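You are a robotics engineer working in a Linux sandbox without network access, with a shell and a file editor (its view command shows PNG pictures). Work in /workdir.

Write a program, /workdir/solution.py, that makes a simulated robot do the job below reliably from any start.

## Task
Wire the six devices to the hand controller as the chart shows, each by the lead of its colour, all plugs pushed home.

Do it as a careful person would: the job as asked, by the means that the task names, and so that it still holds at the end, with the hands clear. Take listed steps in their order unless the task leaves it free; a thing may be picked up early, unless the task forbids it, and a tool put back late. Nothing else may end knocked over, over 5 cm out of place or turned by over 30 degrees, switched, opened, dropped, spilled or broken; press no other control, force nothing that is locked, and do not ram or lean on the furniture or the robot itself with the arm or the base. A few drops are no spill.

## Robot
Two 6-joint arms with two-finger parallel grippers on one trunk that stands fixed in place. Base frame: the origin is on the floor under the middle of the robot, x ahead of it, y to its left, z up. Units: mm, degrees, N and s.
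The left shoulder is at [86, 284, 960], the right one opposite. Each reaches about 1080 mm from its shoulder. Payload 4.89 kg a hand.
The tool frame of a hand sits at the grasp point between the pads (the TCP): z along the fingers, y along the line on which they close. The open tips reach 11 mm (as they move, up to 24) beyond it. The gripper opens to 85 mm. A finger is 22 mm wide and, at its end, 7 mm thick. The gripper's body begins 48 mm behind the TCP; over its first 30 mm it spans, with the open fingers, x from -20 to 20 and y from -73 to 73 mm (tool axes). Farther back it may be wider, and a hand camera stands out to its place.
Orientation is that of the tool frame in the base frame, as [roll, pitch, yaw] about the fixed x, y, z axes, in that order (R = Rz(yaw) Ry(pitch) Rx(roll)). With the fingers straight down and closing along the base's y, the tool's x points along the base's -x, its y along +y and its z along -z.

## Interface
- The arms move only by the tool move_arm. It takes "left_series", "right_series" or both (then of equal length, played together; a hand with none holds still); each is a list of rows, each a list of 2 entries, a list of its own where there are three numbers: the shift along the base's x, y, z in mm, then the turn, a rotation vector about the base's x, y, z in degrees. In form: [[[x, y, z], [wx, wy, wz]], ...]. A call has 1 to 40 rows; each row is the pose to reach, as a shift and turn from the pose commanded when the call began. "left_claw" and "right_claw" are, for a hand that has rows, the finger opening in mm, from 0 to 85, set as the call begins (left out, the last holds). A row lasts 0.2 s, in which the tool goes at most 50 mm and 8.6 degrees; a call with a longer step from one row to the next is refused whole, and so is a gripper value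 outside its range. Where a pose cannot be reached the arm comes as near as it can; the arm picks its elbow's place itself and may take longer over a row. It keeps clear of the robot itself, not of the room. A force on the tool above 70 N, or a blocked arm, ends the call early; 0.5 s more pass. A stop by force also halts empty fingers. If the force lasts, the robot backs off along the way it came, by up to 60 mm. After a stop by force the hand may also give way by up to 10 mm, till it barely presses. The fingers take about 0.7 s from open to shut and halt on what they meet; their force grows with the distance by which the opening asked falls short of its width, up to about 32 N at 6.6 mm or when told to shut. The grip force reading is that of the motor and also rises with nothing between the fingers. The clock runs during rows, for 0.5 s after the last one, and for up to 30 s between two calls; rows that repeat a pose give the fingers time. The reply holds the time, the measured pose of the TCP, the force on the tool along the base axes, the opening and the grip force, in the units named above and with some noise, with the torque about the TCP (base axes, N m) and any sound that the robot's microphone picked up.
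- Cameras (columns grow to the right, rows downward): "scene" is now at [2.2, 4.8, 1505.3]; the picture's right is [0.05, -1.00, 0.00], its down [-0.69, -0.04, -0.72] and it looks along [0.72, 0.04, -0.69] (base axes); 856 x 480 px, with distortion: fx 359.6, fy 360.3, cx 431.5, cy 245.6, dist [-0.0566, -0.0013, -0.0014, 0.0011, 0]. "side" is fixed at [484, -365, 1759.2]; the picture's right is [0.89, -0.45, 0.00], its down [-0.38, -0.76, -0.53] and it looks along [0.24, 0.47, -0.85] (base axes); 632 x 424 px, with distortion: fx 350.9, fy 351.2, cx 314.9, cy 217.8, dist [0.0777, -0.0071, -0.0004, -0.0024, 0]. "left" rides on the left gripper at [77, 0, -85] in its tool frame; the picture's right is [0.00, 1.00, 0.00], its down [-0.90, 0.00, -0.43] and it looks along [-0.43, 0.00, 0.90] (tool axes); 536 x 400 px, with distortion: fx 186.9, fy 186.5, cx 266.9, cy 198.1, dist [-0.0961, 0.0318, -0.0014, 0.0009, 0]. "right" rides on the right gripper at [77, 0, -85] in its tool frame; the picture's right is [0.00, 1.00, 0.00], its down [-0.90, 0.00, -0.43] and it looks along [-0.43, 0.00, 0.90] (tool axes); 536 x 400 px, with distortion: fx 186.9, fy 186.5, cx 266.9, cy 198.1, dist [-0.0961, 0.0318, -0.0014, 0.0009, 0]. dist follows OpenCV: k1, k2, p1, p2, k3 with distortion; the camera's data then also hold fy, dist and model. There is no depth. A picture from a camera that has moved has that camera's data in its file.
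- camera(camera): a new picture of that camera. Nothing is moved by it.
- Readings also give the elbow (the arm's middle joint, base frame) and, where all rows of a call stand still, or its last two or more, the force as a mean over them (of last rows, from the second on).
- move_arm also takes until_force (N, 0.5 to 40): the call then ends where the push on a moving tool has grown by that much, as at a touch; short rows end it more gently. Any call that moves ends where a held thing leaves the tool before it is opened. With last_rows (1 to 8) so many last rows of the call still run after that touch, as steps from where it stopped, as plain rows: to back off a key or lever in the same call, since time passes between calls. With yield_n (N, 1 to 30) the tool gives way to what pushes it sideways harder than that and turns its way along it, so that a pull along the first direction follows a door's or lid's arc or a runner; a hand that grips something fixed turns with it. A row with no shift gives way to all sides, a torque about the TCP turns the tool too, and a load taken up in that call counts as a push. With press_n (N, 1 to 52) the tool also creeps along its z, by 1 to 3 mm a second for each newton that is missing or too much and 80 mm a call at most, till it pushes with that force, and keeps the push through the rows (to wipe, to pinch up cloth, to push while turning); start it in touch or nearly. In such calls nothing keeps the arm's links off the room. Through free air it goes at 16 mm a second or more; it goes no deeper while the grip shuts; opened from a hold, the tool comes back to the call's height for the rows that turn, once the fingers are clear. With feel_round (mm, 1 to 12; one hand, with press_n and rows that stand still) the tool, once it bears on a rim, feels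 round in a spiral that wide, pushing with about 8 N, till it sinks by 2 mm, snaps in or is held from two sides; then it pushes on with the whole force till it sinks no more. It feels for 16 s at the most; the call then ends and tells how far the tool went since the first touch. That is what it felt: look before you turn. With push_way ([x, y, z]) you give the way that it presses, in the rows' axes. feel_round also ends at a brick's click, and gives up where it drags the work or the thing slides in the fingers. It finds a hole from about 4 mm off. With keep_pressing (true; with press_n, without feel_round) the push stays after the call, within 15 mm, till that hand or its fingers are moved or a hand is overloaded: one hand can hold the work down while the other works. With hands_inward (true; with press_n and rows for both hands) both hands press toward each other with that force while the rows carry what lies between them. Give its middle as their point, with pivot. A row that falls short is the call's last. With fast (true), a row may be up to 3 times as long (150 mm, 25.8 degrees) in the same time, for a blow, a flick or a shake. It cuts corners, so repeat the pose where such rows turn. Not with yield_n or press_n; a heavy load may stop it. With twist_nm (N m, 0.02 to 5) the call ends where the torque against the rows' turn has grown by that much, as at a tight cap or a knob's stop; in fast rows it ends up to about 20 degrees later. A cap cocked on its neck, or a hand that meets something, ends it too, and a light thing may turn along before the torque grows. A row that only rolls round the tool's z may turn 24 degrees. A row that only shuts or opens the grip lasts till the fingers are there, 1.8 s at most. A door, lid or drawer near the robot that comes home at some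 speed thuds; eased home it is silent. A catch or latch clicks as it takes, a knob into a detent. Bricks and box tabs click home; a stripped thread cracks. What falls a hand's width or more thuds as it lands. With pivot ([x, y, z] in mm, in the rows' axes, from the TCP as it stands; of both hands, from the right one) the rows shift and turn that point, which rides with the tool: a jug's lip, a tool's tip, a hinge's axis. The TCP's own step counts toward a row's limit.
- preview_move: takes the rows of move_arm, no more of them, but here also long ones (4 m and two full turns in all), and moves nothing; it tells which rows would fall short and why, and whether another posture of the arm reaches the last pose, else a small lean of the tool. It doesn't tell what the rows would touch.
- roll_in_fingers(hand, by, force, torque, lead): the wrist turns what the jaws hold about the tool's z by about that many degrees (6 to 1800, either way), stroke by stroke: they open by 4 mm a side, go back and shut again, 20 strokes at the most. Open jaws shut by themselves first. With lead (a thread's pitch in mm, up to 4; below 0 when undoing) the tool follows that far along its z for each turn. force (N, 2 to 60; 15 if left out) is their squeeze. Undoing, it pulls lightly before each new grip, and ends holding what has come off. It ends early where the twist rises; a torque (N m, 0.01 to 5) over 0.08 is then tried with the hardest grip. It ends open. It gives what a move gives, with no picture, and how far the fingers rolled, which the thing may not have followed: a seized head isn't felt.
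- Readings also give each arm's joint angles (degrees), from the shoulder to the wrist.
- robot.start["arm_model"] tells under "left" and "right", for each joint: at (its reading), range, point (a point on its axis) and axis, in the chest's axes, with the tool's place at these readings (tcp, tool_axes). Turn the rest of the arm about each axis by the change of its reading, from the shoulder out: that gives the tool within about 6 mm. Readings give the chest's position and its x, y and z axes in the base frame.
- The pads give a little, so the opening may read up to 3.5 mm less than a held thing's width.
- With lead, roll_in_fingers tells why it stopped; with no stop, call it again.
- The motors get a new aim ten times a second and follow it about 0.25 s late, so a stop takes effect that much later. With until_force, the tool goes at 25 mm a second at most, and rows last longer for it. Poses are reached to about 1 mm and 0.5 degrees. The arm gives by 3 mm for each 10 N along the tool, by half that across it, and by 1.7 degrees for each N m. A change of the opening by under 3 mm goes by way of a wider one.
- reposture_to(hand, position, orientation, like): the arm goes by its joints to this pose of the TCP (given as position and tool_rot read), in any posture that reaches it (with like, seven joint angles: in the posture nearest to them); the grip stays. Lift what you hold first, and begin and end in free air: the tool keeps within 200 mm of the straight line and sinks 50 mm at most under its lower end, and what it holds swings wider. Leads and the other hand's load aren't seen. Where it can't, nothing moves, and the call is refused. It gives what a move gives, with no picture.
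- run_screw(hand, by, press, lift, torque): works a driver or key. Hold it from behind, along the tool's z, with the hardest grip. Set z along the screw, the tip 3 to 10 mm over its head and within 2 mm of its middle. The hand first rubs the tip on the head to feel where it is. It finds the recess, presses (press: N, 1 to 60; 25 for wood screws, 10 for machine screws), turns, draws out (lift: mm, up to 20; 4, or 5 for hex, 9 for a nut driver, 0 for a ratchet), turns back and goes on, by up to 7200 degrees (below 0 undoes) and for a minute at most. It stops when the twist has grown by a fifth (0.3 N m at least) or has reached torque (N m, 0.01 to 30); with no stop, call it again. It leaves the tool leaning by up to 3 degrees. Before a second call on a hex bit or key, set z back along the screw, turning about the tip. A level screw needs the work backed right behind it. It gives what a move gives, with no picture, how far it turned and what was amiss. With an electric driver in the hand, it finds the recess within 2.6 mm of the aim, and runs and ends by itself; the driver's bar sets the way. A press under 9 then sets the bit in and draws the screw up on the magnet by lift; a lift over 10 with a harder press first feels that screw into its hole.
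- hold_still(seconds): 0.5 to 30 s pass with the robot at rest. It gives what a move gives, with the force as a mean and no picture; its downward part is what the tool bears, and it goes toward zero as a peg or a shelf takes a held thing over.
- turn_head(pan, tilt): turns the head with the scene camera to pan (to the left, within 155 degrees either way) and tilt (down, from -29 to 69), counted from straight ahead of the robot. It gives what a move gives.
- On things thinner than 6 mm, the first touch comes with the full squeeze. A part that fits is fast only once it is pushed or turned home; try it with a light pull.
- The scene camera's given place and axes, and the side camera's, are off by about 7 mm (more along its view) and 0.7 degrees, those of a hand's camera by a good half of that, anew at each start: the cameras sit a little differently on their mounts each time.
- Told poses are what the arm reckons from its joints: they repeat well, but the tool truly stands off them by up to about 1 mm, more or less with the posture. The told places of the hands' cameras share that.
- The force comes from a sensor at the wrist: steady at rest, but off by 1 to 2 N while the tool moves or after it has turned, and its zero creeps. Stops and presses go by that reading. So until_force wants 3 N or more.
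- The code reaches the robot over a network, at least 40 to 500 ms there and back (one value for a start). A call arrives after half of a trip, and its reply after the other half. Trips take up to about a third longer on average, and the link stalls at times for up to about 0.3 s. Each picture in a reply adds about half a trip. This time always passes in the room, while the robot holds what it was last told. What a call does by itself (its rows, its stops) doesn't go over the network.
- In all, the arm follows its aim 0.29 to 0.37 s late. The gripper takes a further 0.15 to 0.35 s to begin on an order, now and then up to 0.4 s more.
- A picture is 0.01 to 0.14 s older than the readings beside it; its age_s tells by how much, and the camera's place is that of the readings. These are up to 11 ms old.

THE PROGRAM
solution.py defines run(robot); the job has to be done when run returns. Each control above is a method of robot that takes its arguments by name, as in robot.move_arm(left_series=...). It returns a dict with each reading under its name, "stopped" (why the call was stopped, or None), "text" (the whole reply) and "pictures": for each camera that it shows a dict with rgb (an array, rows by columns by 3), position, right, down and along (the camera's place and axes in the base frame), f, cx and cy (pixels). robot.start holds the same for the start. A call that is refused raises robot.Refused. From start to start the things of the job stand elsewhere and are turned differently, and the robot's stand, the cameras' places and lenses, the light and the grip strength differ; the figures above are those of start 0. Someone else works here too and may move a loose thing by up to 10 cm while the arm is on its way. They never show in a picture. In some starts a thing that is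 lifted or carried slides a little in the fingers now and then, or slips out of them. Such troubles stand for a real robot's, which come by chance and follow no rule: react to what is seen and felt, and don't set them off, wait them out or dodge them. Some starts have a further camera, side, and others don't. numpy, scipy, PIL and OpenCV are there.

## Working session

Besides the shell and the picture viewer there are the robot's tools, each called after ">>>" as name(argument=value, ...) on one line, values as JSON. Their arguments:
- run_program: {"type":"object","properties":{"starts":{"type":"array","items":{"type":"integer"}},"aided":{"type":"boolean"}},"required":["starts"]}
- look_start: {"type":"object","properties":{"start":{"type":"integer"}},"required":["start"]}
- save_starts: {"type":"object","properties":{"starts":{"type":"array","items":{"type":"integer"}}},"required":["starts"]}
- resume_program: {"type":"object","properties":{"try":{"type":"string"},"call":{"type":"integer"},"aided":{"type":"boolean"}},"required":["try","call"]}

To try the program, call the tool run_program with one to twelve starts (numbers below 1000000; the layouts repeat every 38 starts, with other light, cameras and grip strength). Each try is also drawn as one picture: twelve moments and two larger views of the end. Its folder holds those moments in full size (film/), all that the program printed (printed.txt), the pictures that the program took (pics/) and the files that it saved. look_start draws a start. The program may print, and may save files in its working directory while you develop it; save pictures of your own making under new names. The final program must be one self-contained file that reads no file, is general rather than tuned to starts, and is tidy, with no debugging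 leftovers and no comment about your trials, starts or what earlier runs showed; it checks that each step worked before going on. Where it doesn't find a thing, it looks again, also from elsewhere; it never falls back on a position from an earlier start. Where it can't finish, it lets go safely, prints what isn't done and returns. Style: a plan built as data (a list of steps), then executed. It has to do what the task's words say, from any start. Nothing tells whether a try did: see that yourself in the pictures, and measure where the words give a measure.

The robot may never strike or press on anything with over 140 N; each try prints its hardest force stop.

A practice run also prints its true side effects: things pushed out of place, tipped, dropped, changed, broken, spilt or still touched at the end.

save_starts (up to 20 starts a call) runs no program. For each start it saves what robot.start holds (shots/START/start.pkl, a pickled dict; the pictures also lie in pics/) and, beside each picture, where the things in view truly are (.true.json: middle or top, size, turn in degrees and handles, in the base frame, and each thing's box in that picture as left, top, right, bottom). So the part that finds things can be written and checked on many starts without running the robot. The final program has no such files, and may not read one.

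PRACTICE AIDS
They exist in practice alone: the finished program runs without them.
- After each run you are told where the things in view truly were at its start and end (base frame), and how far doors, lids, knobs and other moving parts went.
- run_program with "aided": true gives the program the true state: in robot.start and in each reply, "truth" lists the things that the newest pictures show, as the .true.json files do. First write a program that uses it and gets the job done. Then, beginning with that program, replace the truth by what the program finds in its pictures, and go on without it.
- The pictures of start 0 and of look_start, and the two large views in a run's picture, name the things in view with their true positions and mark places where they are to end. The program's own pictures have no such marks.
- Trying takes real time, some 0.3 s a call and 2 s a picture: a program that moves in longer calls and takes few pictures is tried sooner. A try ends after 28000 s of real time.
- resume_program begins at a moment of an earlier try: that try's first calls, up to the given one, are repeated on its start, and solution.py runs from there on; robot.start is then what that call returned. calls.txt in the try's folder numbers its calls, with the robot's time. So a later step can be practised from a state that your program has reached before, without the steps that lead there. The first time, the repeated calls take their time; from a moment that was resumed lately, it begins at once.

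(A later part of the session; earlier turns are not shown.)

```bash
cd /workdir && ls && cat build.sh && wc -l src/*.py && cat src/f_job.py
```

```text
build.sh
log.txt
old
pics
runs
shots
solution.py
src
start0
tmp
#!/bin/bash
cd /workdir
cat src/a_model.py src/b_view.py src/c_sight.py src/d_arm.py src/e_grip.py src/f_job.py > solution.py
[ "$1" = final ] || cat src/y_dev.py $1 >> solution.py
python -c "import solution" && wc -l solution.py; rm -f log.txt
  127 src/a_model.py
  139 src/b_view.py
  272 src/c_sight.py
  194 src/d_arm.py
  191 src/e_grip.py
  421 src/f_job.py
   96 src/y_dev.py
   12 src/z_base.py
   23 src/z_exp.py
 1475 total


# ---------------------------------------------------------------- the job

# A port is filled before a device's cable comes to hang over it, and each lead begins at
# the socket from which its other plug comes down well clear of the finished leads.
ORDER = ("TOUCH", "TOUCH READER", "FORCE", "FORCE SENSOR", "LIGHT", "RING LIGHT",
         "POWER", "POWER SUPPLY", "WRIST", "PALM CAMERA", "PALM", "WRIST CAMERA")
ROUNDS = 3                      # the later rounds only do what is left undone
SWERVES = (0, 0, 25, -25)
STATIONS = [(-40, 0), (-40, 300), (-40, -300), (110, 400), (110, -400), (-40, 480), (-40, -480)]
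HEAD_POSES = (None, (0, 45), (-20, 40), (20, 40))
PINCH = 22.0                    # opening of the fingers before they pinch a cable
SURE = 0.68                     # the score of a plug that is seen for sure
GAP_LIMIT = 2.2                 # a plug seen farther off its socket's face is not home
PATIENCE = 4                    # moves on a lead's second plug before the lead is laid out anew


class Job:
    """The two hands at the rig, and what is known of the leads."""

    def __init__(self, robot):
        self.link = Link(robot)
        self.arms = {name: Arm(self.link, name) for name in SIDE}
        self.working = None
        self.seated, self.standing_off = set(), {}
        self.unchecked = False                              # leads were handled since the last inspection
        self.failures = dict.fromkeys(SOCKETS, 0)
        self.last_seen, self.side = {}, {}
        self.overview = None
        self.misses = {colour: [] for colour in CHART}      # places where a plug could not be used
        self.layings = dict.fromkeys(CHART, 0)
        self.moves = dict.fromkeys(CHART, 0)                # since the lead was last laid out

    def use(self, arm):
        """Give the room to this arm."""
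        if self.working not in (None, arm):
            self.working.park()
        self.working = arm
        return arm

    def open_sockets(self, colour):
        return [socket for socket in ORDER if COLOUR_OF[socket] == colour and socket not in self.seated]

    def anchor(self, colour):
        """The socket that holds one end of a half-finished lead."""
        return next((socket for socket in CHART[colour] if socket in self.seated), None)

    def loose_colours(self):
        return [colour for colour in CHART if self.open_sockets(colour)]

    # -------- looking

    def find_rig(self, attempt):
        if HEAD_POSES[attempt]:
            self.link.call("turn_head", pan=HEAD_POSES[attempt][0], tilt=HEAD_POSES[attempt][1])
        frame = spot_rig(self.link.picture("scene"))
        if frame is None:
            raise Setback("the controller is not seen")
        for arm in self.arms.values():
            arm.frame = frame

    def measure_rig(self, name, attempt):
        """Fix the rig's place, as this arm reckons it, and its camera's mount by the sockets' holes."""
        arm = self.use(self.arms[name])
        s, aside = arm.side, (0, 30, -30)[attempt] * Y
        arm.travel(pose(-30, 40 * s, HIGH, 0, 35).moved(aside), claw=85)
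        picture = arm.picture()
        view = View(picture, arm.frame)
        blue = blueness(view, grid(np.arange(-150, -20, 5), np.arange(-200, 200, 5), 0))
        frame, covered = fit_controller(picture, arm.frame, blue, unhidden(view, arm.pose, arm.opening))
        if covered < 0.5:
            raise Setback(f"the {name} hand does not see the controller")
        arm.frame, mount, pictures = frame, np.zeros(6), []
        for x, y, z, yaw, lean in ((-10, 0, 125, 0, 35), (-25, -40, 80, 0, 25), (-25, 70, 80, 0, 25),
                                   (-30, 70, 95, -40, 35), (-30, 10, 95, 35, 35), (-40, 30, 70, 0, 45),
                                   (-30, 30, 130, 0, 15)):
            arm.move(pose(x, y * s, z, yaw * s, lean).moved(aside), settle=2)
            pictures.append(arm.picture())
        for reach in (8, 3, 2):
            frame, mount = adjust(pictures, frame, mount, reach)
        arm.frame, arm.mount = frame, mount

    def look_at(self, place):
        """A picture from high over this place on the table."""
        x, y = np.clip(place[0], -60, 120), np.clip(place[1], -500, 500)
        arm = self.working if self.working and abs(y) < 60 else self.arms["left" if y > 0 else "right"]
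        self.use(arm).travel(pose(x, y, HIGH, 0, 15 if x > 50 else 5), claw=85)
        return arm.look()

    def survey(self, name, attempt):
        """Note where the leads lie on this arm's side."""
        for station in STATIONS:
            if station[1] * SIDE[name] > 0:
                sight = self.look_at(np.add(station, (20 * attempt, 0)))
                for colour in CHART:
                    plugs = [plug for plug in sight.plugs(colour) if plug.score > SURE][:2]
                    if len(plugs) > len(self.last_seen.get(colour, [])):
                        self.last_seen[colour] = [plug.centre for plug in plugs]

    def missed(self, plug):
        return sum(distance(plug.centre, place) < 15 for place in self.misses[plug.colour])

    def trust(self, plug):
        return plug.score - 0.2 * (self.missed(plug) >= 2)

    def find(self, colour):
        """A lead's loose plugs, the handiest first: looked for where they should be, then all over."""
        anchor, count = self.anchor(colour), len(self.open_sockets(colour))
        hint = np.mean(self.last_seen.get(colour, [np.zeros(3)]), axis=0)
        found, sights = [], {}
        for place in [hint + X * 15] + sorted(STATIONS, key=lambda station: distance(station, hint)):
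            if anchor and distance(place, SOCKETS[anchor]) > CABLE + 100:
                continue
            sight = self.look_at(place)
            for plug in sight.plugs(colour):
                if not anchor or distance(plug.tail, seated_plug(anchor).tail) < CABLE + 25:
                    found.append(plug)
                    sights[id(plug)] = sight
            found = distinct(found)
            if sum(self.trust(plug) > SURE for plug in found) >= count:
                break

        found = sorted(found, key=self.trust, reverse=True)[:count]
        if not found:
            return []
        self.last_seen[colour] = [plug.centre for plug in found]
        if not anchor:
            self.side[colour] = 1 if sum(plug.centre[1] for plug in found) > 0 else -1
        side = self.side[colour]

        def merit(plug):
            """A lead lies out best from the plug from which it curls toward its own side of the table.

            A plug with the other one's cable across it would be gripped together with that cable.
            """
            curl = sum(other.centre - plug.centre for other in found) @ turn(plug.yaw)[:, 1] * side
            crowding = sights[id(plug)].crowding(plug.centre, plug.yaw, plug.shape.width, self.loose_colours())
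            crossed = any(distance(plug.centre, other.along(-d)) < 15 for other in found for d in range(30, 100, 10))
            return plug.score + 0.2 * (curl > 0) - crowding - 0.4 * crossed - 0.25 * self.missed(plug)

        found = sorted(found, key=merit, reverse=True)
        self.overview = sights[id(found[0])]
        return found

    # -------- choosing

    def grips(self, plug, socket=None, margin=0.0):
        """The grips that can take up this plug, best first; with a socket, also put it in there."""
        arms = sorted(self.arms.values(), key=lambda arm: -arm.side * plug.centre[1])
        if not self.anchor(plug.colour):        # only that arm can lay the lead out on its side
            arms = [arm for arm in arms if arm.side == self.side[plug.colour]]
        leans = (20, 26, 32, 12) if socket else (20, 26, 32, 10, 0, -12)
        for reverse in (False,) if socket else (False, True):
            for lean, arm in itertools.product(leans, arms):
                grip = Grip(arm, lean, reverse)
                if (socket is None or grip.suits(seated_plug(socket))) and grip.suits(plug, margin):
                    yield grip

    def best_spot(self, spots, penalty, usable):
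        """Of these poses for a plug, the usable one with most room and least penalty."""
        colour = spots[0].colour
        room = self.overview.room([other for other in self.loose_colours() if other != colour])
        loops = [sorted(SOCKETS[socket][1] for socket in CHART[other])
                 for other in CHART if not self.open_sockets(other)]

        def cost(spot):
            places = np.array([spot.along(d) for d in (-35, -22, -10, 0, 12, 25)])
            apart = min([max(low - y, y - high) for low, high in loops for y in places[:, 1]], default=99)
            return penalty(spot) - min(on_map(room, places).min(), 28) - min(apart, 80) / 2

        spot = next(filter(usable, sorted(spots, key=cost)), None)
        if spot is None:
            raise Setback(f"there is no place to lay the {colour} plug")
        return spot

    # -------- acting

    def take(self, grip, plug):
        """Look closely at the plug and close the hand on it; returns the grip as it was made."""
        self.use(grip.arm)
        self.misses[plug.colour].append(plug.centre)
        plug, sight = grip.examine(plug)
        if sight.crowding(plug.centre, plug.yaw, plug.shape.width, CHART) > 0.06:
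            grip = replace(grip, clearance=4.5)
        if not grip.suits(plug, margin=-1.5):
            raise Setback(f"the {plug.colour} plug can't be gripped as it lies")
        try:
            grip = grip.close_on(plug)
        except Blocked:
            self.misses[plug.colour].append(plug.centre)
            raise
        self.misses[plug.colour].pop()
        return grip

    def lay_out(self, grip, goal, landing):
        """Hoist a loose lead, which untwists it, and let its other plug come down at the landing."""
        colour = goal.colour
        self.last_seen[colour], self.misses[colour], self.moves[colour] = [landing], [], 0
        self.layings[colour] += 1
        grip.hoist(goal, landing)

    def plug_in(self, grip, socket):
        """Seat the held plug, or else lay it down again."""
        plug = seated_plug(socket)
        try:
            if not self.anchor(plug.colour):
                x = LANDING_X[self.layings[plug.colour] % len(LANDING_X)]
                self.lay_out(grip, plug, np.array([x, plug.centre[1] + SPAN * grip.arm.side, 0]))
            grip.insert(socket, SWERVES[self.failures[socket] % len(SWERVES)])
        except Setback as setback:
            self.failures[socket] += 1
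            if not grip.holds(plug.colour):
                raise
            print(f"{socket}: {setback}")
            self.put_down(grip, socket)
        else:
            self.seated.add(socket)

    def put_down(self, grip, socket):
        """Lay the held plug on clear table, its cable stretched, so that a hand can take it to the socket."""
        colour = COLOUR_OF[socket]
        anchor, side = self.anchor(colour), self.side[colour]

        def spots(xs, ys, yaws):
            return [Plug(colour, np.array([x, side * y, SHAPES[colour].height / 2]), side * yaw)
                    for x, y, yaw in itertools.product(xs, ys, yaws)]

        def usable(spot):
            return grip.suits(spot) and any(self.grips(spot, socket, 10))

        def strain(spot):
            reach = np.linalg.norm(spot.tail - seated_plug(anchor).tail)
            return (max(reach - SPAN, 0) + abs(reach - 240) / 5 + abs(spot.yaw - 70 * side) / 6
                    + abs(spot.centre[0] - LANDING_X[0]) / 8)

        if anchor:
            spot = self.best_spot(spots((-115, -100, -85, -70), range(-90, 400, 15), (35, 70, 100)), strain, usable)
            grip.carry(spot)
            self.last_seen[colour] = [spot.centre]
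        else:
            choices = spots((130, 160), range(320, 510, 15), (0,)) + spots((-85, -70), range(0, 210, 15), (-90,))
            spot = self.best_spot(choices, lambda spot: -spot.centre[0] / 10, usable)
            grip.back_away()
            self.lay_out(grip, spot, spot.along(40 - SPAN) * (1, 1, 0))
            self.last_seen[colour].append(spot.centre)
        grip.lay(spot)

    def drag(self, plug, socket):
        """Draw a plug that can't be gripped into the open by its cable."""
        self.overview = self.look_at(plug.tail)
        arm, colours = self.working, self.loose_colours()
        holds = [Pose(np.r_[place[:2], 0.8], wrap(2 * yaw) / 2) for place, yaw in self.overview.cable(plug)]
        holds = [hold for hold in holds[3:] if arm.can_take(hold, PINCH, 3)][:8]
        if not holds:
            raise Setback(f"neither the {plug.colour} plug nor its cable can be gripped")
        hold = min(holds, key=lambda hold: self.overview.crowding(hold.tip, hold.yaw, 10, colours))
        spots = [replace(plug, centre=plug.centre + (x, y, 0))
                 for x in range(-150, 61, 15) for y in range(-90, 91, 15) if np.hypot(x, y) > 40]

        def usable(spot):
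            end = hold.moved(spot.centre - plug.centre)
            way = np.linspace(plug.centre, spot.centre, 6)
            return (min(end.tip[0], spot.centre[0]) > -140 and abs(spot.centre[1]) < 560
                    and rig_distance(way).min() > min(rig_distance(plug.centre) - 1, 15)
                    and arm.can_take(end, PINCH) and any(self.grips(spot, socket, 10)))

        spot = self.best_spot(spots, lambda spot: distance(spot.centre, plug.centre) / 6, usable)
        arm.travel(hold.at_height(25), claw=PINCH)
        arm.go(hold, step=3, settle=2, until_force=5)
        arm.go(claw=0, settle=4)
        if not 1.5 < arm.opening < 5.5:
            raise Setback(f"the grip on the {plug.colour} cable reads {arm.opening:.1f} mm")
        end = hold.moved(spot.centre - plug.centre)
        arm.go(hold.moved(Z * 8), end.moved(Z * 8), end.moved(Z), step=8, until_force=SNAG)
        arm.go(claw=PINCH, settle=3)
        self.last_seen[plug.colour] = [spot.centre]

    def grip_seated(self, socket, gap=0.0):
        """Close a hand on the plug in this socket, the hand from its lead's side if that reaches."""
        plug = seated_plug(socket, gap)
        grip = min(self.grips(plug, socket), key=lambda grip: grip.arm.side != self.side[plug.colour], default=None)
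        if grip is None:
            raise Setback(f"no hand reaches the plug in {socket}")
        self.use(grip.arm).travel(grip.pose_for(plug).at_height(CARRY + 20), claw=plug.shape.width + 14)
        return grip.close_on(plug)

    def start_over(self, colour):
        """Take a half-finished lead out and lay it out anew.

        It then begins at its other socket, unless its cable would hang over its port from there.
        """
        anchor, (port, device) = self.anchor(colour), CHART[colour]
        first = port if abs(SOCKETS[port][1] - SOCKETS[device][1]) < 50 else self.open_sockets(colour)[0]
        grip = self.grip_seated(anchor)
        grip.draw_out(anchor)
        self.seated.remove(anchor)
        self.side[colour] = grip.arm.side
        grip.back_away()
        self.plug_in(grip, first)

    def advance(self, colour):
        """Make the next move toward having this lead in its sockets."""
        socket, anchor = self.open_sockets(colour)[0], self.anchor(colour)
        self.moves[colour] += 1
        plugs = [] if anchor and self.moves[colour] > PATIENCE else self.find(colour)
        untried = [plug for plug in plugs if self.missed(plug) < 2]
        for goal, plug in itertools.product((socket, None), untried):
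            for grip in self.grips(plug, goal):
                grip = self.take(grip, plug)
                if grip.on_edge and grip.tip_over(self.moves[colour]):
                    return self.misses[colour].append(plug.centre)
                return self.plug_in(grip, socket) if goal and not grip.on_edge else self.put_down(grip, socket)
        for plug in sorted(plugs, key=lambda plug: (self.missed(plug), plug.centre[0])):
            self.misses[colour].append(plug.centre)
            return self.drag(plug, socket if abs(plug.yaw) < 135 else None)
        if not anchor:
            raise Setback(f"no {colour} plug is seen")
        return self.start_over(colour)

    def let_go(self):
        """Set down whatever the working hand still holds."""
        arm = self.working
        if arm and arm.holding:
            here = arm.aim
            if here.tip[2] > 20 and not any(distance(here.tip, seated_plug(s).centre) < 8 for s in self.seated):
                there = Pose(np.array([LANE, here.tip[1], max(here.tip[2], 60)]), 75 * arm.side, 20)
                arm.go(there, there.moved(Y * arm.side * there.tip[2] / 3).at_height(30), step=15, until_force=SNAG)
                arm.go(arm.aim.at_height(6), step=6, until_force=6)
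            arm.go(claw=arm.opening + 13, settle=3)

    def fill(self, socket, attempt):
        """One move toward having this socket's lead plugged in up to here; False while there is more to do."""
        colour = COLOUR_OF[socket]
        due = {other for other in ORDER[:ORDER.index(socket) + 1] if COLOUR_OF[other] == colour}
        if due - self.seated:
            self.unchecked = True
            self.advance(colour)
        return due <= self.seated

    def rig_views(self, x, z, lean, ys):
        """Pictures along the rig, as pairs of a filled socket and a view that shows it."""
        for y in sorted(ys, key=lambda y: -y * self.working.side):
            arm = self.use(self.arms["left" if y > 0 else "right"])
            arm.travel(pose(x, y, z, 0, lean), claw=85)
            view = View(arm.picture(), arm.frame, arm.mount)
            yield from ((socket, view) for socket in sorted(self.seated) if abs(SOCKETS[socket][1] - y) < 100)

    def inspect(self, due, attempt):
        """See which plugs have come out and which stand off their sockets, when that is due or after a pop."""
        if not (due and self.unchecked or "pop" in self.link.sounds):
            return
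        self.seated -= {socket for socket, view in self.rig_views(-10, 140, 30, (130, 0, -130))
                        if find_hole(view, socket, 2) is not None}
        gaps = {}
        for socket, view in self.rig_views(85, HIGH, 10, (160, 55, -55, -160)):
            gaps[socket] = min(plug_gap(view, socket), gaps.get(socket, np.inf))
        self.standing_off = {socket: gap for socket, gap in gaps.items() if gap > GAP_LIMIT}
        self.link.sounds.clear()
        self.unchecked = False

    def press_home(self, attempt):
        for socket, gap in list(self.standing_off.items()):
            grip = self.grip_seated(socket, gap)
            if grip.arm.go(grip.pose_for(seated_plug(socket, -14)), step=2, until_force=PUSH):
                del self.standing_off[socket]
            grip.release()
        return not self.standing_off

    def park(self, attempt):
        for arm in self.arms.values():
            arm.park()
        self.working = None


@dataclass(frozen=True)
class Step:
    """A step of the plan. Its action is given the attempt's number, and returns False to be called again."""
    title: str
    action: object
    attempts: int = 3
    vital: bool = False


def make_plan(job):
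    do = functools.partial
    plan = [Step("clearing the view", job.park, vital=True),
            Step("finding the rig", job.find_rig, len(HEAD_POSES), vital=True)]
    for name in SIDE:
        plan += [Step(f"measuring the rig with the {name} hand", do(job.measure_rig, name), vital=True),
                 Step(f"looking over the {name} leads", do(job.survey, name))]
    for _ in range(ROUNDS):
        for socket in ORDER:
            plan += [Step(f"the {COLOUR_OF[socket]} lead to {socket}", do(job.fill, socket), 12),
                     Step("checking for a pulled plug", do(job.inspect, False))]
        plan += [Step("checking the sockets", do(job.inspect, True)),
                 Step("pressing home plugs that stand off", job.press_home, 1)]
    return plan


def perform(job, step):
    """Work at a step until it is done or its attempts are used up; whether it is done."""
    for attempt in range(step.attempts):
        try:
            if step.action(attempt) is not False:
                return True
        except Setback as setback:
            print(f"{step.title}: {setback}")
            with contextlib.suppress(Setback):
                job.let_go()
    return False


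def run(robot):
    job = Job(robot)
    for step in make_plan(job):
        if not perform(job, step) and step.vital:
            break
    perform(job, Step("taking the hands away", job.park))
    undone = [socket for socket in SOCKETS if socket not in job.seated or socket in job.standing_off]
    print("Not done, no plug is home in: " + ", ".join(undone) if undone else "All twelve plugs are home.")
```

View /workdir/tmp/a.png

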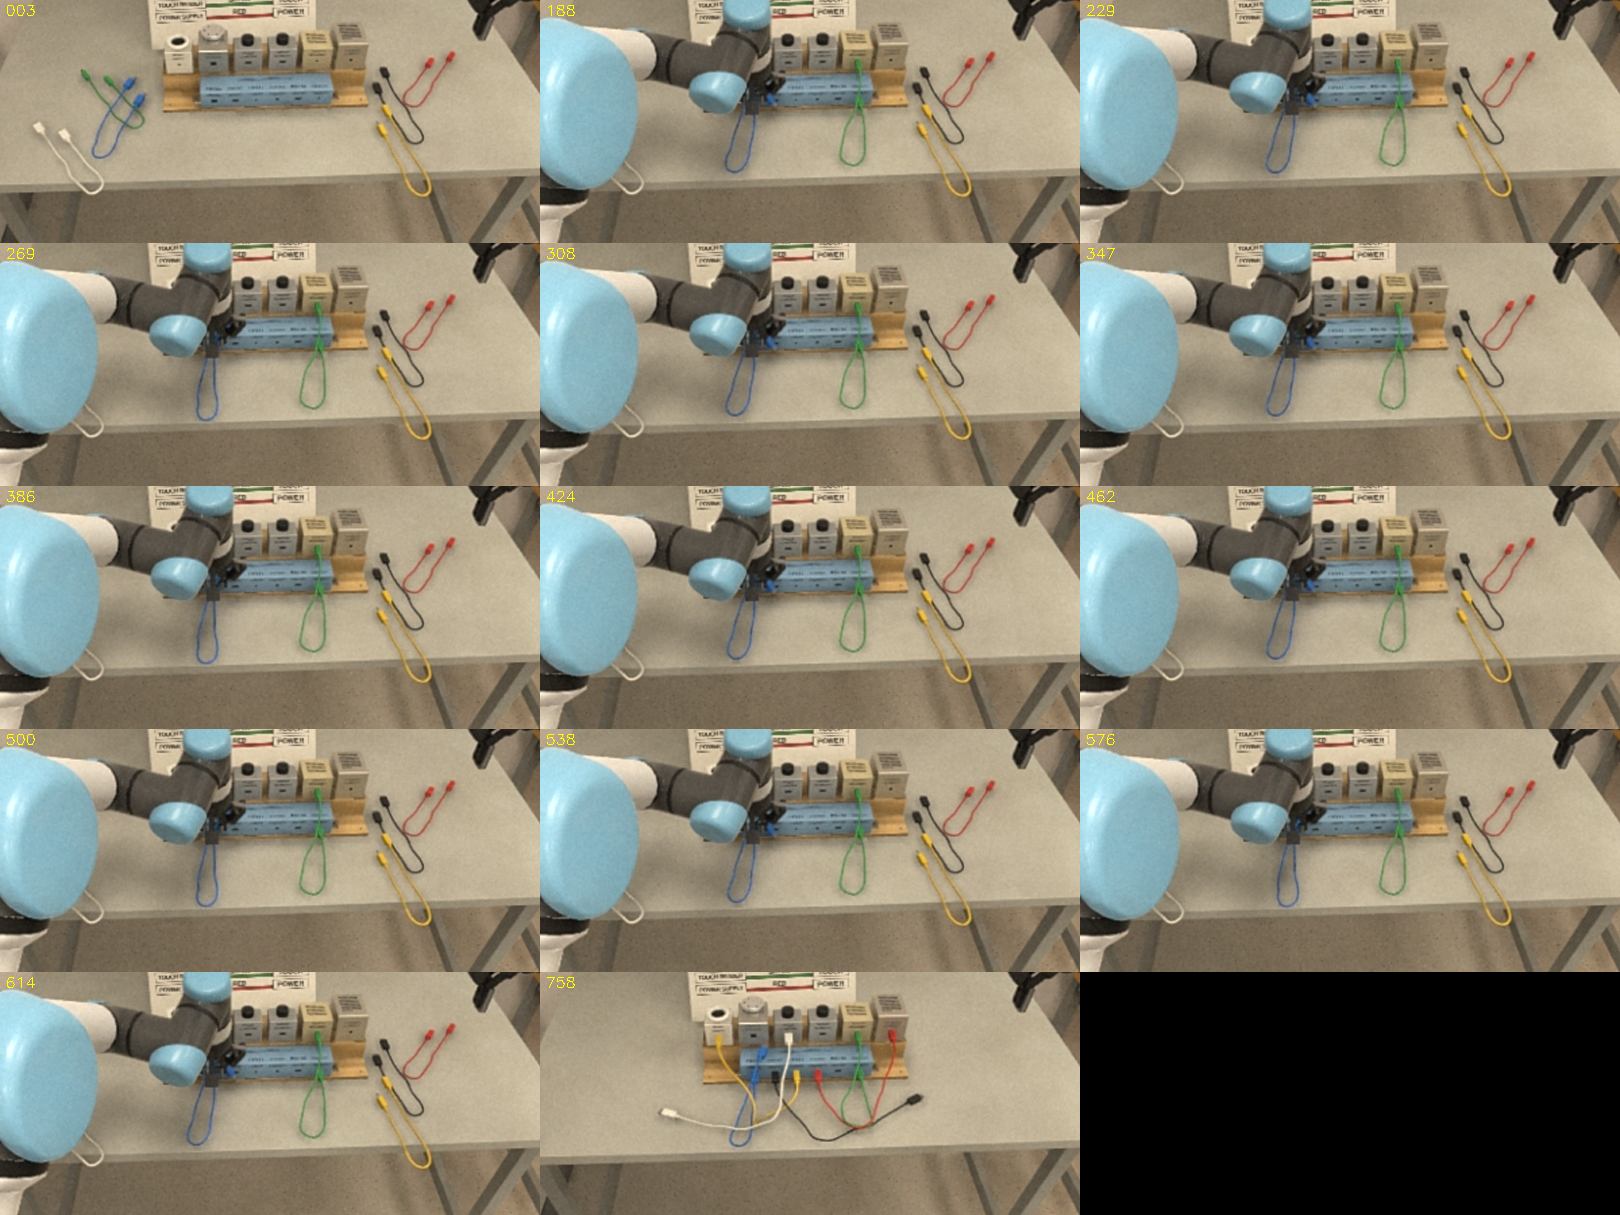

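```bash
cd /workdir && cat src/a_model.py src/b_view.py src/c_sight.py
```

```text
"""Wire six devices to the hand controller, each by the lead of its colour.

Lengths are in mm, angles in degrees, forces in N. All planning is done in the rig's frame:
origin on the table under the middle of the controller's front, x into the sockets, y to the
left, z up.
"""
import contextlib
import functools
import itertools
import re
from dataclasses import dataclass, replace

import cv2
import numpy as np
from scipy.optimize import least_squares, minimize
from scipy.spatial.transform import Rotation

# ---------------------------------------------------------------- the job and its parts

# The wiring chart: lead colour -> (controller port, device).
CHART = {
    "yellow": ("LIGHT", "RING LIGHT"),
    "blue": ("FORCE", "FORCE SENSOR"),
    "white": ("PALM", "PALM CAMERA"),
    "black": ("WRIST", "WRIST CAMERA"),
    "green": ("TOUCH", "TOUCH READER"),
    "red": ("POWER", "POWER SUPPLY"),
}

# Middles of the labelled sockets' mouths.
SOCKETS = {name: np.array(place, float) for name, place in {
    "FORCE": (0, 115, 32), "WRIST": (0, 69, 32), "LIGHT": (0, 23, 32),
    "POWER": (0, -23, 32), "PALM": (0, -69, 32), "TOUCH": (0, -115, 32),
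    "RING LIGHT": (64, 190, 85), "FORCE SENSOR": (64, 114, 85), "PALM CAMERA": (64, 38, 85),
    "WRIST CAMERA": (64, -38, 85), "TOUCH READER": (64, -114, 85), "POWER SUPPLY": (64, -190, 85),
}.items()}
COLOUR_OF = {socket: colour for colour, pair in CHART.items() for socket in pair}


@dataclass(frozen=True)
class Shape:
    """A plug's body (width, height), its metal tip's length and the hole that it goes into."""
    width: float
    height: float
    tip: float
    hole: tuple


SHAPES = {
    "yellow": Shape(12, 12, 14, (4.3, 4.3)), "green": Shape(12, 12, 14, (4.3, 4.3)),
    "white": Shape(17, 11, 9, (13, 5.5)), "black": Shape(17, 11, 9, (13, 5.5)),
    "blue": Shape(16, 14, 13, (13, 9)), "red": Shape(13, 13, 11, (6.3, 6.3)),
}
BODY, RELIEF = 30.0, 10.0       # lengths of a plug's body and of the sleeve behind it
CABLE = 350.0                   # usable length of cable between two plugs
TABLE_HEIGHT = 740.0            # nominal; refined from the sockets' heights
TABLE_END, CHART_END = 620, 260     # how far the table and the chart behind the rig reach to either side

# The rig as boxes (x range, y range, z range).
BOARD = ((-4, 182), (-231, 231), (0, 12))
CONTROLLER = ((0, 57), (-143, 143), (12, 56))
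STEP = ((58, 182), (-231, 231), (0, 61))
DEVICES = ((64, 150), (-224, 224), (61, 130))
DEVICE_TOPS = ((72, 140), (-60, 218), (130, 148))
RIG = (BOARD, CONTROLLER, STEP, DEVICES, DEVICE_TOPS)
SEATED_PLUGS = (((-40, 0), (-123, 123), (25, 39)), ((24, 64), (-197, 197), (78, 92)))

X, Y, Z = np.eye(3)
SIDE = {"left": 1, "right": -1}


class Setback(Exception):
    """A step did not go as planned; the message says how."""


class Blocked(Setback):
    """A setback that the same move would meet again."""


def turn(yaw=0.0, pitch=0.0):
    """Rotation that lifts the x axis by pitch and then swings it by yaw."""
    a, b = np.radians([yaw, pitch])
    ca, sa, cb, sb = np.cos(a), np.sin(a), np.cos(b), np.sin(b)
    return np.array([[ca * cb, -sa, -ca * sb], [sa * cb, ca, -sa * sb], [sb, 0, cb]])


def wrap(angle):
    return (angle + 180.0) % 360.0 - 180.0


def distance(a, b):
    """The distance between two places as seen from above."""
    return float(np.linalg.norm(np.subtract(a[:2], b[:2])))


def corners(box):
    return np.array(list(itertools.product(*box)), float)


def box_distance(points, box):
    low, high = np.array(box, float).T
    return np.linalg.norm(np.maximum(np.maximum(low - points, points - high), 0), axis=-1)


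def rig_distance(points):
    return np.min([box_distance(points, box) for box in RIG], axis=0)


@dataclass(frozen=True)
class Frame:
    """Where the rig's frame stands in the robot's base frame."""
    origin: np.ndarray
    yaw: float

    @property
    def axes(self):
        return turn(self.yaw)

    def to_base(self, points):
        return np.asarray(points, float) @ self.axes.T + self.origin

    def from_base(self, points):
        return (np.asarray(points, float) - self.origin) @ self.axes

    def shifted(self, x, y, yaw, z=0.0):
        return Frame(self.origin + (x, y, z), self.yaw + yaw)


# ---------------------------------------------------------------- pictures

class View:
    """A picture with its camera placed in the rig's frame.

    mount is the camera's error on its mount: a shift and a rotation vector in its own axes.
    """

    def __init__(self, picture, frame, mount=(0,) * 6):
        self.picture = picture
        self.rgb = np.asarray(picture["rgb"])
        axes = np.array([picture["right"], picture["down"], picture["along"]], float).T
        self.eye = frame.from_base(np.asarray(picture["position"]) + axes @ mount[:3])
        self.axes = frame.axes.T @ axes @ Rotation.from_rotvec(mount[3:], degrees=True).as_matrix()
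        self.focal = np.array([picture["f"], picture.get("fy", picture["f"])], float)
        self.centre = np.array([picture["cx"], picture["cy"]], float)
        self.dist = np.array(picture.get("dist", (0,) * 5), float)

    def project(self, points):
        local = (np.asarray(points, float) - self.eye) @ self.axes
        depth = np.maximum(local[..., 2], 1e-3)
        x, y = np.clip(local[..., 0] / depth, -2.2, 2.2), np.clip(local[..., 1] / depth, -2.2, 2.2)
        k1, k2, p1, p2, k3 = self.dist
        r = x * x + y * y
        gain = 1 + r * (k1 + r * (k2 + r * k3))
        bent = np.stack([x * gain + 2 * p1 * x * y + p2 * (r + 2 * x * x),
                         y * gain + p1 * (r + 2 * y * y) + 2 * p2 * x * y], axis=-1)
        return bent * self.focal + self.centre

    def sample(self, image, points):
        """The image's values at a grid of points in space; zero outside the picture."""
        pixels = self.project(points).astype(np.float32)
        return cv2.remap(image, pixels[..., 0], pixels[..., 1], cv2.INTER_LINEAR)

    def outline(self, points):
        """Mask (0 to 1) of the convex body with these corners."""
        mask = np.zeros(self.rgb.shape[:2], np.uint8)
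        hull = cv2.convexHull(np.round(self.project(points) * 16).astype(np.int32))
        cv2.fillConvexPoly(mask, hull, 255, cv2.LINE_AA, 4)
        return mask.astype(np.float32) / 255


def grid(xs, ys, zs):
    """Points of a plane: one of the three coordinates is a single number."""
    return np.squeeze(np.stack(np.meshgrid(xs, ys, zs, indexing="ij"), axis=-1)).astype(float)


def ramp(values, low, high):
    return np.clip((values - low) / (high - low), 0, 1).astype(np.float32)


def search(cost, start, steps, rounds=300):
    """Downhill search for the least cost from start, with first steps of these sizes."""
    start = np.asarray(start, float)
    options = dict(initial_simplex=np.vstack([start, start + np.diag(steps)]),
                   xatol=0.03, fatol=1e-3, maxfev=rounds)
    return minimize(cost, start, method="Nelder-Mead", options=options)


# ---------------------------------------------------------------- finding the rig

def blueness(view, table):
    """How surely each pixel is the controller's blue, given points that show bare table."""
    rgb = view.rgb.astype(np.float32) + 3
    seen = view.sample(rgb, table).reshape(-1, 3)
    relative = np.log(rgb / np.median(seen[seen.min(axis=1) > 0], axis=0))
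    return ramp(relative[..., 2] - relative[..., 0], 0.15, 0.40)


def fit_controller(picture, frame, blue, free=1.0):
    """Shift the frame until the controller's outline covers the blue; also the share covered."""
    def cost(shift):
        return -(View(picture, frame.shifted(*shift)).outline(corners(CONTROLLER)) * (blue - 0.4) * free).sum()

    frame = frame.shifted(*search(cost, (0, 0, 0), (12, 12, 2)).x)
    mask = View(picture, frame).outline(corners(CONTROLLER)) * free
    return frame, (mask * blue).sum() / max(mask.sum(), 1)


def spot_rig(picture):
    """The rig's rough frame from a wide picture of the table, or None."""
    table = Frame(np.array([0, 0, TABLE_HEIGHT]), 0.0)
    view = View(picture, table)
    blue = blueness(view, grid(np.arange(650, 1000, 10), np.arange(-400, 400, 10), 0))
    plane = grid(np.arange(550, 1150, 4), np.arange(-550, 550, 4), 40)
    flat = view.sample(blue, plane)
    score = cv2.boxFilter(flat, -1, (70, 20)) - cv2.boxFilter(flat, -1, (100, 40))
    x, y, _ = plane[np.unravel_index(score.argmax(), score.shape)]
    frame, covered = fit_controller(picture, table.shifted(x - 30, y, 0), blue)
    return frame if covered > 0.6 else None


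def find_hole(view, socket, reach):
    """Where a socket's hole shows on its face within reach of its place, or None."""
    step = 0.25
    width, height = SHAPES[COLOUR_OF[socket]].hole
    half = np.array([width, height]) / 2 + 3
    ys, zs = (np.arange(-h, h + step / 2, step) for h in half)
    if width == height:
        inside = np.hypot(ys[:, None], zs) <= width / 2
    else:
        inside = (abs(ys[:, None]) <= width / 2) & (abs(zs) <= height / 2)
    pixel = np.linalg.norm(view.eye - SOCKETS[socket]) / view.focal[0]
    pattern = cv2.GaussianBlur(1 - inside.astype(np.float32), (0, 0), 0.6 * pixel / step)
    ys, zs = (np.arange(-h - reach, h + reach + step / 2, step) for h in half)
    face = view.sample(view.rgb.astype(np.float32).mean(axis=2), SOCKETS[socket] + grid(0, ys, zs))
    match = cv2.matchTemplate(face, pattern, cv2.TM_CCOEFF_NORMED)
    i, j = np.unravel_index(match.argmax(), match.shape)
    if match[i, j] < 0.85 or not (0 < i < match.shape[0] - 1 and 0 < j < match.shape[1] - 1):
        return None
    return SOCKETS[socket] + (0, ys[i] + half[0], zs[j] + half[1])


def adjust(pictures, frame, mount, reach):
    """Fit the rig's frame and a hand camera's mount to the holes that its pictures show."""
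    sightings = []
    for picture in pictures:
        view = View(picture, frame, mount)
        holes = {name: find_hole(view, name, reach) for name in SOCKETS}
        names = [name for name in holes if holes[name] is not None]
        if names:
            sightings.append((picture, np.array([SOCKETS[name] for name in names]),
                              view.project([holes[name] for name in names])))
    count = sum(len(places) for _, places, _ in sightings)
    if count < 3 * len(pictures):
        raise Setback("too few sockets are seen")

    def misfit(v):
        errors = [(View(picture, frame.shifted(*v[:4]), v[4:]).project(places) - pixels).ravel()
                  for picture, places, pixels in sightings]
        height = frame.origin[2] + v[3] - TABLE_HEIGHT
        return np.concatenate(errors + [v[4:7] / 12, v[7:] / 1.5, [height / 3]])

    fit = least_squares(misfit, np.r_[np.zeros(4), mount], loss="soft_l1", f_scale=0.4)
    if np.median(abs(fit.fun)) > 1.5:
        raise Setback("the sockets are not where the rig's shape puts them")
    return frame.shifted(*fit.x[:4]), fit.x[4:]


# ---------------------------------------------------------------- finding the leads

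# Colours of the leads, as multiples of the table's colour.
TINTS = {"yellow": (1.37, 1.16, 0.38), "green": (0.46, 0.92, 0.55),
         "blue": (0.43, 0.79, 1.41), "red": (1.14, 0.43, 0.40)}

CELL = 3.0
MAP_X, MAP_Y = np.arange(-200, 310, CELL), np.arange(-660, 660, CELL)
MAP = grid(MAP_X, MAP_Y, 0)


def on_map(layer, points):
    """A map layer's values under these points."""
    points = np.asarray(points, float)
    i = np.clip(np.round((points[..., 0] - MAP_X[0]) / CELL), 0, len(MAP_X) - 1).astype(int)
    j = np.clip(np.round((points[..., 1] - MAP_Y[0]) / CELL), 0, len(MAP_Y) - 1).astype(int)
    return layer[i, j]


def plug_gap(view, socket):
    """How far the plug in this socket stands off the socket's face, in a picture from above."""
    colour = COLOUR_OF[socket]
    if colour in TINTS:
        own = np.log(TINTS[colour]) - np.log(TINTS[colour]).mean()
    else:
        own = np.full(3, 1 if colour == "white" else -1)
    xs, shape = np.arange(-17, 3, 0.25), SHAPES[colour]
    top = SOCKETS[socket] + grid(xs, np.linspace(-0.3, 0.3, 7) * shape.width, shape.height / 2)
    level = np.log(view.sample(view.rgb.astype(np.float32) + 10, top)) @ own
    fall = np.median(level[:-6] - level[6:], axis=1)
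    first = np.argmax(fall > 0.4 * fall.max())
    return -xs[3 + first + fall[first:first + 8].argmax()]


def finger_end(opening):
    """How far the fingertips reach beyond the TCP at this opening."""
    return np.sqrt(57.0 ** 2 - (opening / 2 - 5) ** 2) - 32.8


def gripper_parts(opening, margin=0.0):
    """The gripper as convex pieces, each a set of corners in the tool's frame."""
    inner, end, m = opening / 2, finger_end(opening), margin
    parts = [corners(((-20 - m, 20 + m), (-40, 40), (-85, -48 + m))),
             corners(((-38, 38), (-38, 38), (-142, -72)))]
    for side in (1, -1):
        flip = np.array([1, side, 1])
        tip = corners(((-11 - m, 11 + m), (inner - m, inner + 7.5 + m), (end - 4, end + m)))
        root = corners(((-14 - m, 14 + m), (inner - m, inner + 15 + m), (end - 38, end - 36)))
        joint = corners(((-20 - m, 20 + m), (inner + 1 - m, inner + 29 + m), (end - 56, end - 42)))
        knuckle = corners(((-20 - m, 20 + m), (8, 73 + m), (-75, -55)))
        parts += [np.vstack(pair) * flip for pair in ((tip, root), (root, joint), (joint, knuckle))]
    return parts


def unhidden(view, hand, opening):
    """Mask of the part of a hand camera's picture that its own gripper leaves free."""
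    return 1 - np.max([view.outline(part @ hand.axes.T + hand.tcp) for part in gripper_parts(opening, 1.5)], axis=0)


@dataclass(frozen=True)
class Plug:
    """A plug: the middle of its body and the way its tip points."""
    colour: str
    centre: np.ndarray
    yaw: float
    score: float = 0.0
    on_edge: bool = False       # standing on its narrow side

    @property
    def shape(self):
        shape = SHAPES[self.colour]
        return replace(shape, width=shape.height, height=shape.width) if self.on_edge else shape

    def rolled(self):
        """The plug a quarter turn about its length further, lying on the table."""
        return replace(self, centre=np.r_[self.centre[:2], self.shape.width / 2], on_edge=not self.on_edge)

    def flat(self):
        return self.rolled() if self.on_edge else self

    def is_like(self, other):
        return distance(self.centre, other.centre) < 8 and abs(wrap(self.yaw - other.yaw)) < 30

    def along(self, length):
        return self.centre + length * turn(self.yaw)[:, 0]

    @property
    def tail(self):
        return self.along(-BODY / 2 - RELIEF)

    def parts(self):
        """Corners of the convex pieces that show the lead's colour."""
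        w, h = self.shape.width / 2, self.shape.height / 2
        if self.colour == "white":      # only its lit top stands out from the table
            body = corners(((-BODY / 2, BODY / 2), (-w, w), (h - 1.5, h)))
        else:
            body = corners(((-BODY / 2, BODY / 2), (-w, w), (-h + 0.5, h - 0.5)))
        ring = np.array([(0, 1, 0), (0, 0, 1), (0, -1, 0), (0, 0, -1)])
        sleeve = np.vstack([3.8 * ring - X * BODY / 2, 2.2 * ring - X * (BODY / 2 + RELIEF + 4)])
        return [part @ turn(self.yaw).T + self.centre for part in (body, sleeve)]


def distinct(plugs):
    """The plugs, best first, without those that are poorer readings of a better one."""
    kept = []
    for plug in sorted(plugs, key=lambda plug: -plug.score):
        if all(distance(plug.along(a), other.along(b)) > 9 for other in kept for a in (-8, 8) for b in (-16, -4, 8)):
            kept.append(plug)
    return kept


class Sight:
    """A hand camera's picture, sorted into the leads' colours."""

    def __init__(self, view, hand, opening):
        self.view = view
        self.free = unhidden(view, hand, opening)
        grown = np.array([(-3, 3)] * 3)
        self.free *= 1 - np.max([view.outline(self.edges(box + grown)) for box in RIG + SEATED_PLUGS], axis=0)
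        rgb = cv2.GaussianBlur(view.rgb.astype(np.float32), (0, 0), 0.5) + 2
        table = grid(np.arange(-180, 300, 4), np.arange(-600, 600, 4), 0)
        shown = (view.sample(self.free, table) > 0.99) & self.ahead(table)
        sample = view.sample(rgb, table)[shown] if shown.sum() > 100 else rgb[self.free > 0.99]
        rgb /= np.median(sample, axis=0)
        grey = rgb.mean(axis=2)
        chroma = rgb / grey[..., None] - 1
        strength = np.linalg.norm(chroma, axis=2)
        light = grey / self.lighting(grey, self.free * (strength < 0.12))
        self.colours = {"white": ramp(light, 1.06, 1.2) * ramp(strength, 0.16, 0.1),
                        "black": ramp(light, 0.62, 0.4) * ramp(strength, 0.36, 0.22)}
        for colour, tint in TINTS.items():
            own = np.array(tint, np.float32) / np.mean(tint) - 1
            share = chroma @ own / (own @ own)
            agreement = share * np.linalg.norm(own) / (strength + 1e-6)
            self.colours[colour] = ramp(share, 0.2, 0.65) * ramp(agreement, 0.84, 0.93) * ramp(light, 0.12, 0.2)
        self.colours = {colour: image * self.free for colour, image in self.colours.items()}

    @staticmethod
    def edges(box):
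        """A box's corners and points along its edges, which the lens bends."""
        return grid(box[0], np.linspace(*box[1], 9), box[2]).reshape(-1, 3)

    @staticmethod
    def lighting(grey, bare):
        """The brightness that the bare table would have at each pixel."""
        size = grey.shape[::-1]
        small, bare = (cv2.resize(a.astype(np.float32), None, fx=0.25, fy=0.25, interpolation=cv2.INTER_AREA)
                       for a in (grey, bare))
        bare = (bare > 0.9).astype(np.float32)
        level = np.ones_like(small)
        for spread, tolerance in ((16, 0.5), (8, 0.25), (4, 0.12)):
            weight = bare * (abs(np.log(small / level)) < tolerance)
            level = ((cv2.GaussianBlur(small * weight, (0, 0), spread) + 0.02 * level)
                     / (cv2.GaussianBlur(weight, (0, 0), spread) + 0.02))
        return cv2.resize(level, size)

    def ahead(self, points):
        offsets = points - self.view.eye
        return offsets @ self.view.axes[:, 2] > 0.45 * np.linalg.norm(offsets, axis=-1)

    def shows(self, points):
        return bool(self.view.sample(self.free, [points]).min() > 0.9)

    def room(self, colours):
        """For each cell of the map, how far it is to a lead of these colours or to a part not seen."""
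        points = MAP + Z * 3
        clear = (self.view.sample(self.free, points) > 0.99) & self.ahead(points)
        for colour in colours:
            clear &= self.view.sample(cv2.dilate(self.colours[colour], np.ones((2, 2))), points) < 0.5
        return cv2.distanceTransform(clear.astype(np.uint8), cv2.DIST_L2, 3) * CELL

    def crowding(self, centre, yaw, width, colours):
        """The share of the fingers' room on both sides of a thing that leads of these colours take."""
        across = np.arange(3, 16) + width / 2
        beside = grid(np.arange(-14, 12), np.r_[-across, across], 0) @ turn(yaw).T + (*centre[:2], 3)
        taken = [self.view.sample(self.colours[colour], beside) > 0.7 for colour in colours]
        return float(np.any(taken, axis=0).mean())

    def cable(self, plug):
        """Places along the cable behind a plug, each with the cable's heading there."""
        place, yaw = np.r_[plug.tail[:2], 3.5], plug.yaw
        swings = np.arange(-30, 31, 3)
        for _ in range(20):
            fan = [[place - step * turn(yaw + swing)[:, 0] for step in (6, 9, 12, 15)] for swing in swings]
            support = self.view.sample(self.colours[plug.colour], fan).mean(axis=1)
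            if support.max() < 0.35:
                return
            yaw += np.average(swings, weights=np.maximum(support - 0.7 * support.max(), 0))
            place = place - 6 * turn(yaw)[:, 0]
            yield place, yaw

    def plugs(self, colour, around=None, radius=25.0):
        """The plugs of this colour that lie on the table, best first."""
        level = SHAPES[colour].height / 2
        points = MAP + Z * (level + 2)
        usable = self.ahead(points) & (np.linalg.norm(points - self.view.eye, axis=-1) < 480)
        aside = abs(points[..., 1])
        usable &= (aside < TABLE_END) & ((points[..., 0] < BOARD[0][1]) | (aside > CHART_END))
        if around is not None:
            usable &= np.linalg.norm(points[..., :2] - around[:2], axis=-1) < radius
        flat = self.view.sample(self.colours[colour], points) * usable
        blobs = cv2.GaussianBlur(flat, (0, 0), 1.5) * (cv2.blur(flat, (17, 17)) < 0.5)
        peaks = np.argwhere((blobs > 0.45) & (blobs >= cv2.dilate(blobs, np.ones((5, 5)))))
        found = []
        for i, j in sorted(peaks, key=lambda peak: -blobs[tuple(peak)])[:10]:
            centre = np.r_[points[i, j, :2], level]
            patch = Patch(self, colour, centre)
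            guess = min((Plug(colour, centre, yaw) for yaw in range(-180, 180, 15)), key=patch.cost)
            found += patch.readings(guess) + patch.readings(replace(guess, yaw=guess.yaw + 180))
        found = [plug for plug in found if plug.score > 0.55 and self.shows([plug.tail, plug.along(10)])]
        return [plug.flat() for plug in distinct(found)]


class Patch:
    """The part of a sight round one place, against which a plug's pose is judged."""

    def __init__(self, sight, colour, centre):
        self.sight, self.view = sight, sight.view
        pixels = self.view.project(centre + corners(((-36, 36), (-36, 36), (-8, 8))))
        size = np.array(sight.free.shape[::-1])
        (left, top), (right, bottom) = (np.clip(edge, 0, size).astype(int)
                                        for edge in (pixels.min(axis=0) - 2, pixels.max(axis=0) + 3))
        window = np.s_[top:bottom, left:right]
        self.colour, self.free = sight.colours[colour][window].ravel(), sight.free[window].ravel()
        self.pixels = np.mgrid[window][::-1].reshape(2, -1).T.astype(np.float32)
        self.scale = self.view.focal[0] / np.linalg.norm(centre - self.view.eye)

    def outside(self, plug):
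        """For each of the plug's pieces, how many pixels outside its outline each pixel lies."""
        distances = []
        for part in plug.parts():
            hull = cv2.convexHull(self.view.project(part).astype(np.float32))[:, 0]
            edges = np.roll(hull, -1, axis=0) - hull
            normals = edges[:, ::-1] * np.float32([1, -1]) / (np.linalg.norm(edges, axis=1, keepdims=True) + 1e-6)
            distances.append((normals @ self.pixels.T - np.sum(normals * hull, axis=1)[:, None]).max(axis=0))
        return distances

    def cost(self, plug):
        """Least where the plug's outline covers its colour and follows that colour's edges."""
        gap = np.minimum(*self.outside(plug))
        rim = np.clip(gap / 0.8, -1, 1) * ramp(abs(gap), 1 + 2.5 * self.scale, 1)
        weights = ramp(gap, 0.8, -0.8) - 2 * rim
        return float(weights @ (self.free * (0.5 - self.colour))) / self.scale ** 2

    def score(self, plug):
        """Near 1 where the body, sleeve and cable show the colour and their surroundings don't."""
        body, sleeve = self.outside(plug)
        gap = np.minimum(body, sleeve) / self.scale

        def mean(region, default):
            weight = region * self.free
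            return float(weight @ self.colour / weight.sum()) if weight.sum() > 0.6 * max(region.sum(), 3) else default

        cable = len(list(itertools.islice(self.sight.cable(plug), 4))) / 4
        return (0.75 * mean(body < 0, 0) + 0.15 * mean((sleeve < 0) & (body > 0), 0.3) + 0.1 * cable
                - mean((gap > 2) & (gap < 6), 0.1))

    def fit(self, guess):
        """Refine a plug's place and heading."""
        def plug_at(v):
            return replace(guess, centre=guess.centre + (v[0], v[1], 0), yaw=wrap(guess.yaw + v[2]))

        plug = plug_at(search(lambda v: self.cost(plug_at(v)), (0, 0, 0), (3, 3, 10), 120).x)
        return replace(plug, score=self.score(plug))

    def readings(self, guess):
        """The fit of a plug and, where that looks different, of the same plug rolled onto its next side."""
        fit = self.fit(guess)
        if abs(fit.shape.width - fit.shape.height) < 4 or fit.score < 0.25:
            return [fit]
        return [replace(plug, score=plug.score - 0.05 * plug.on_edge) for plug in (fit, self.fit(fit.rolled()))]
```

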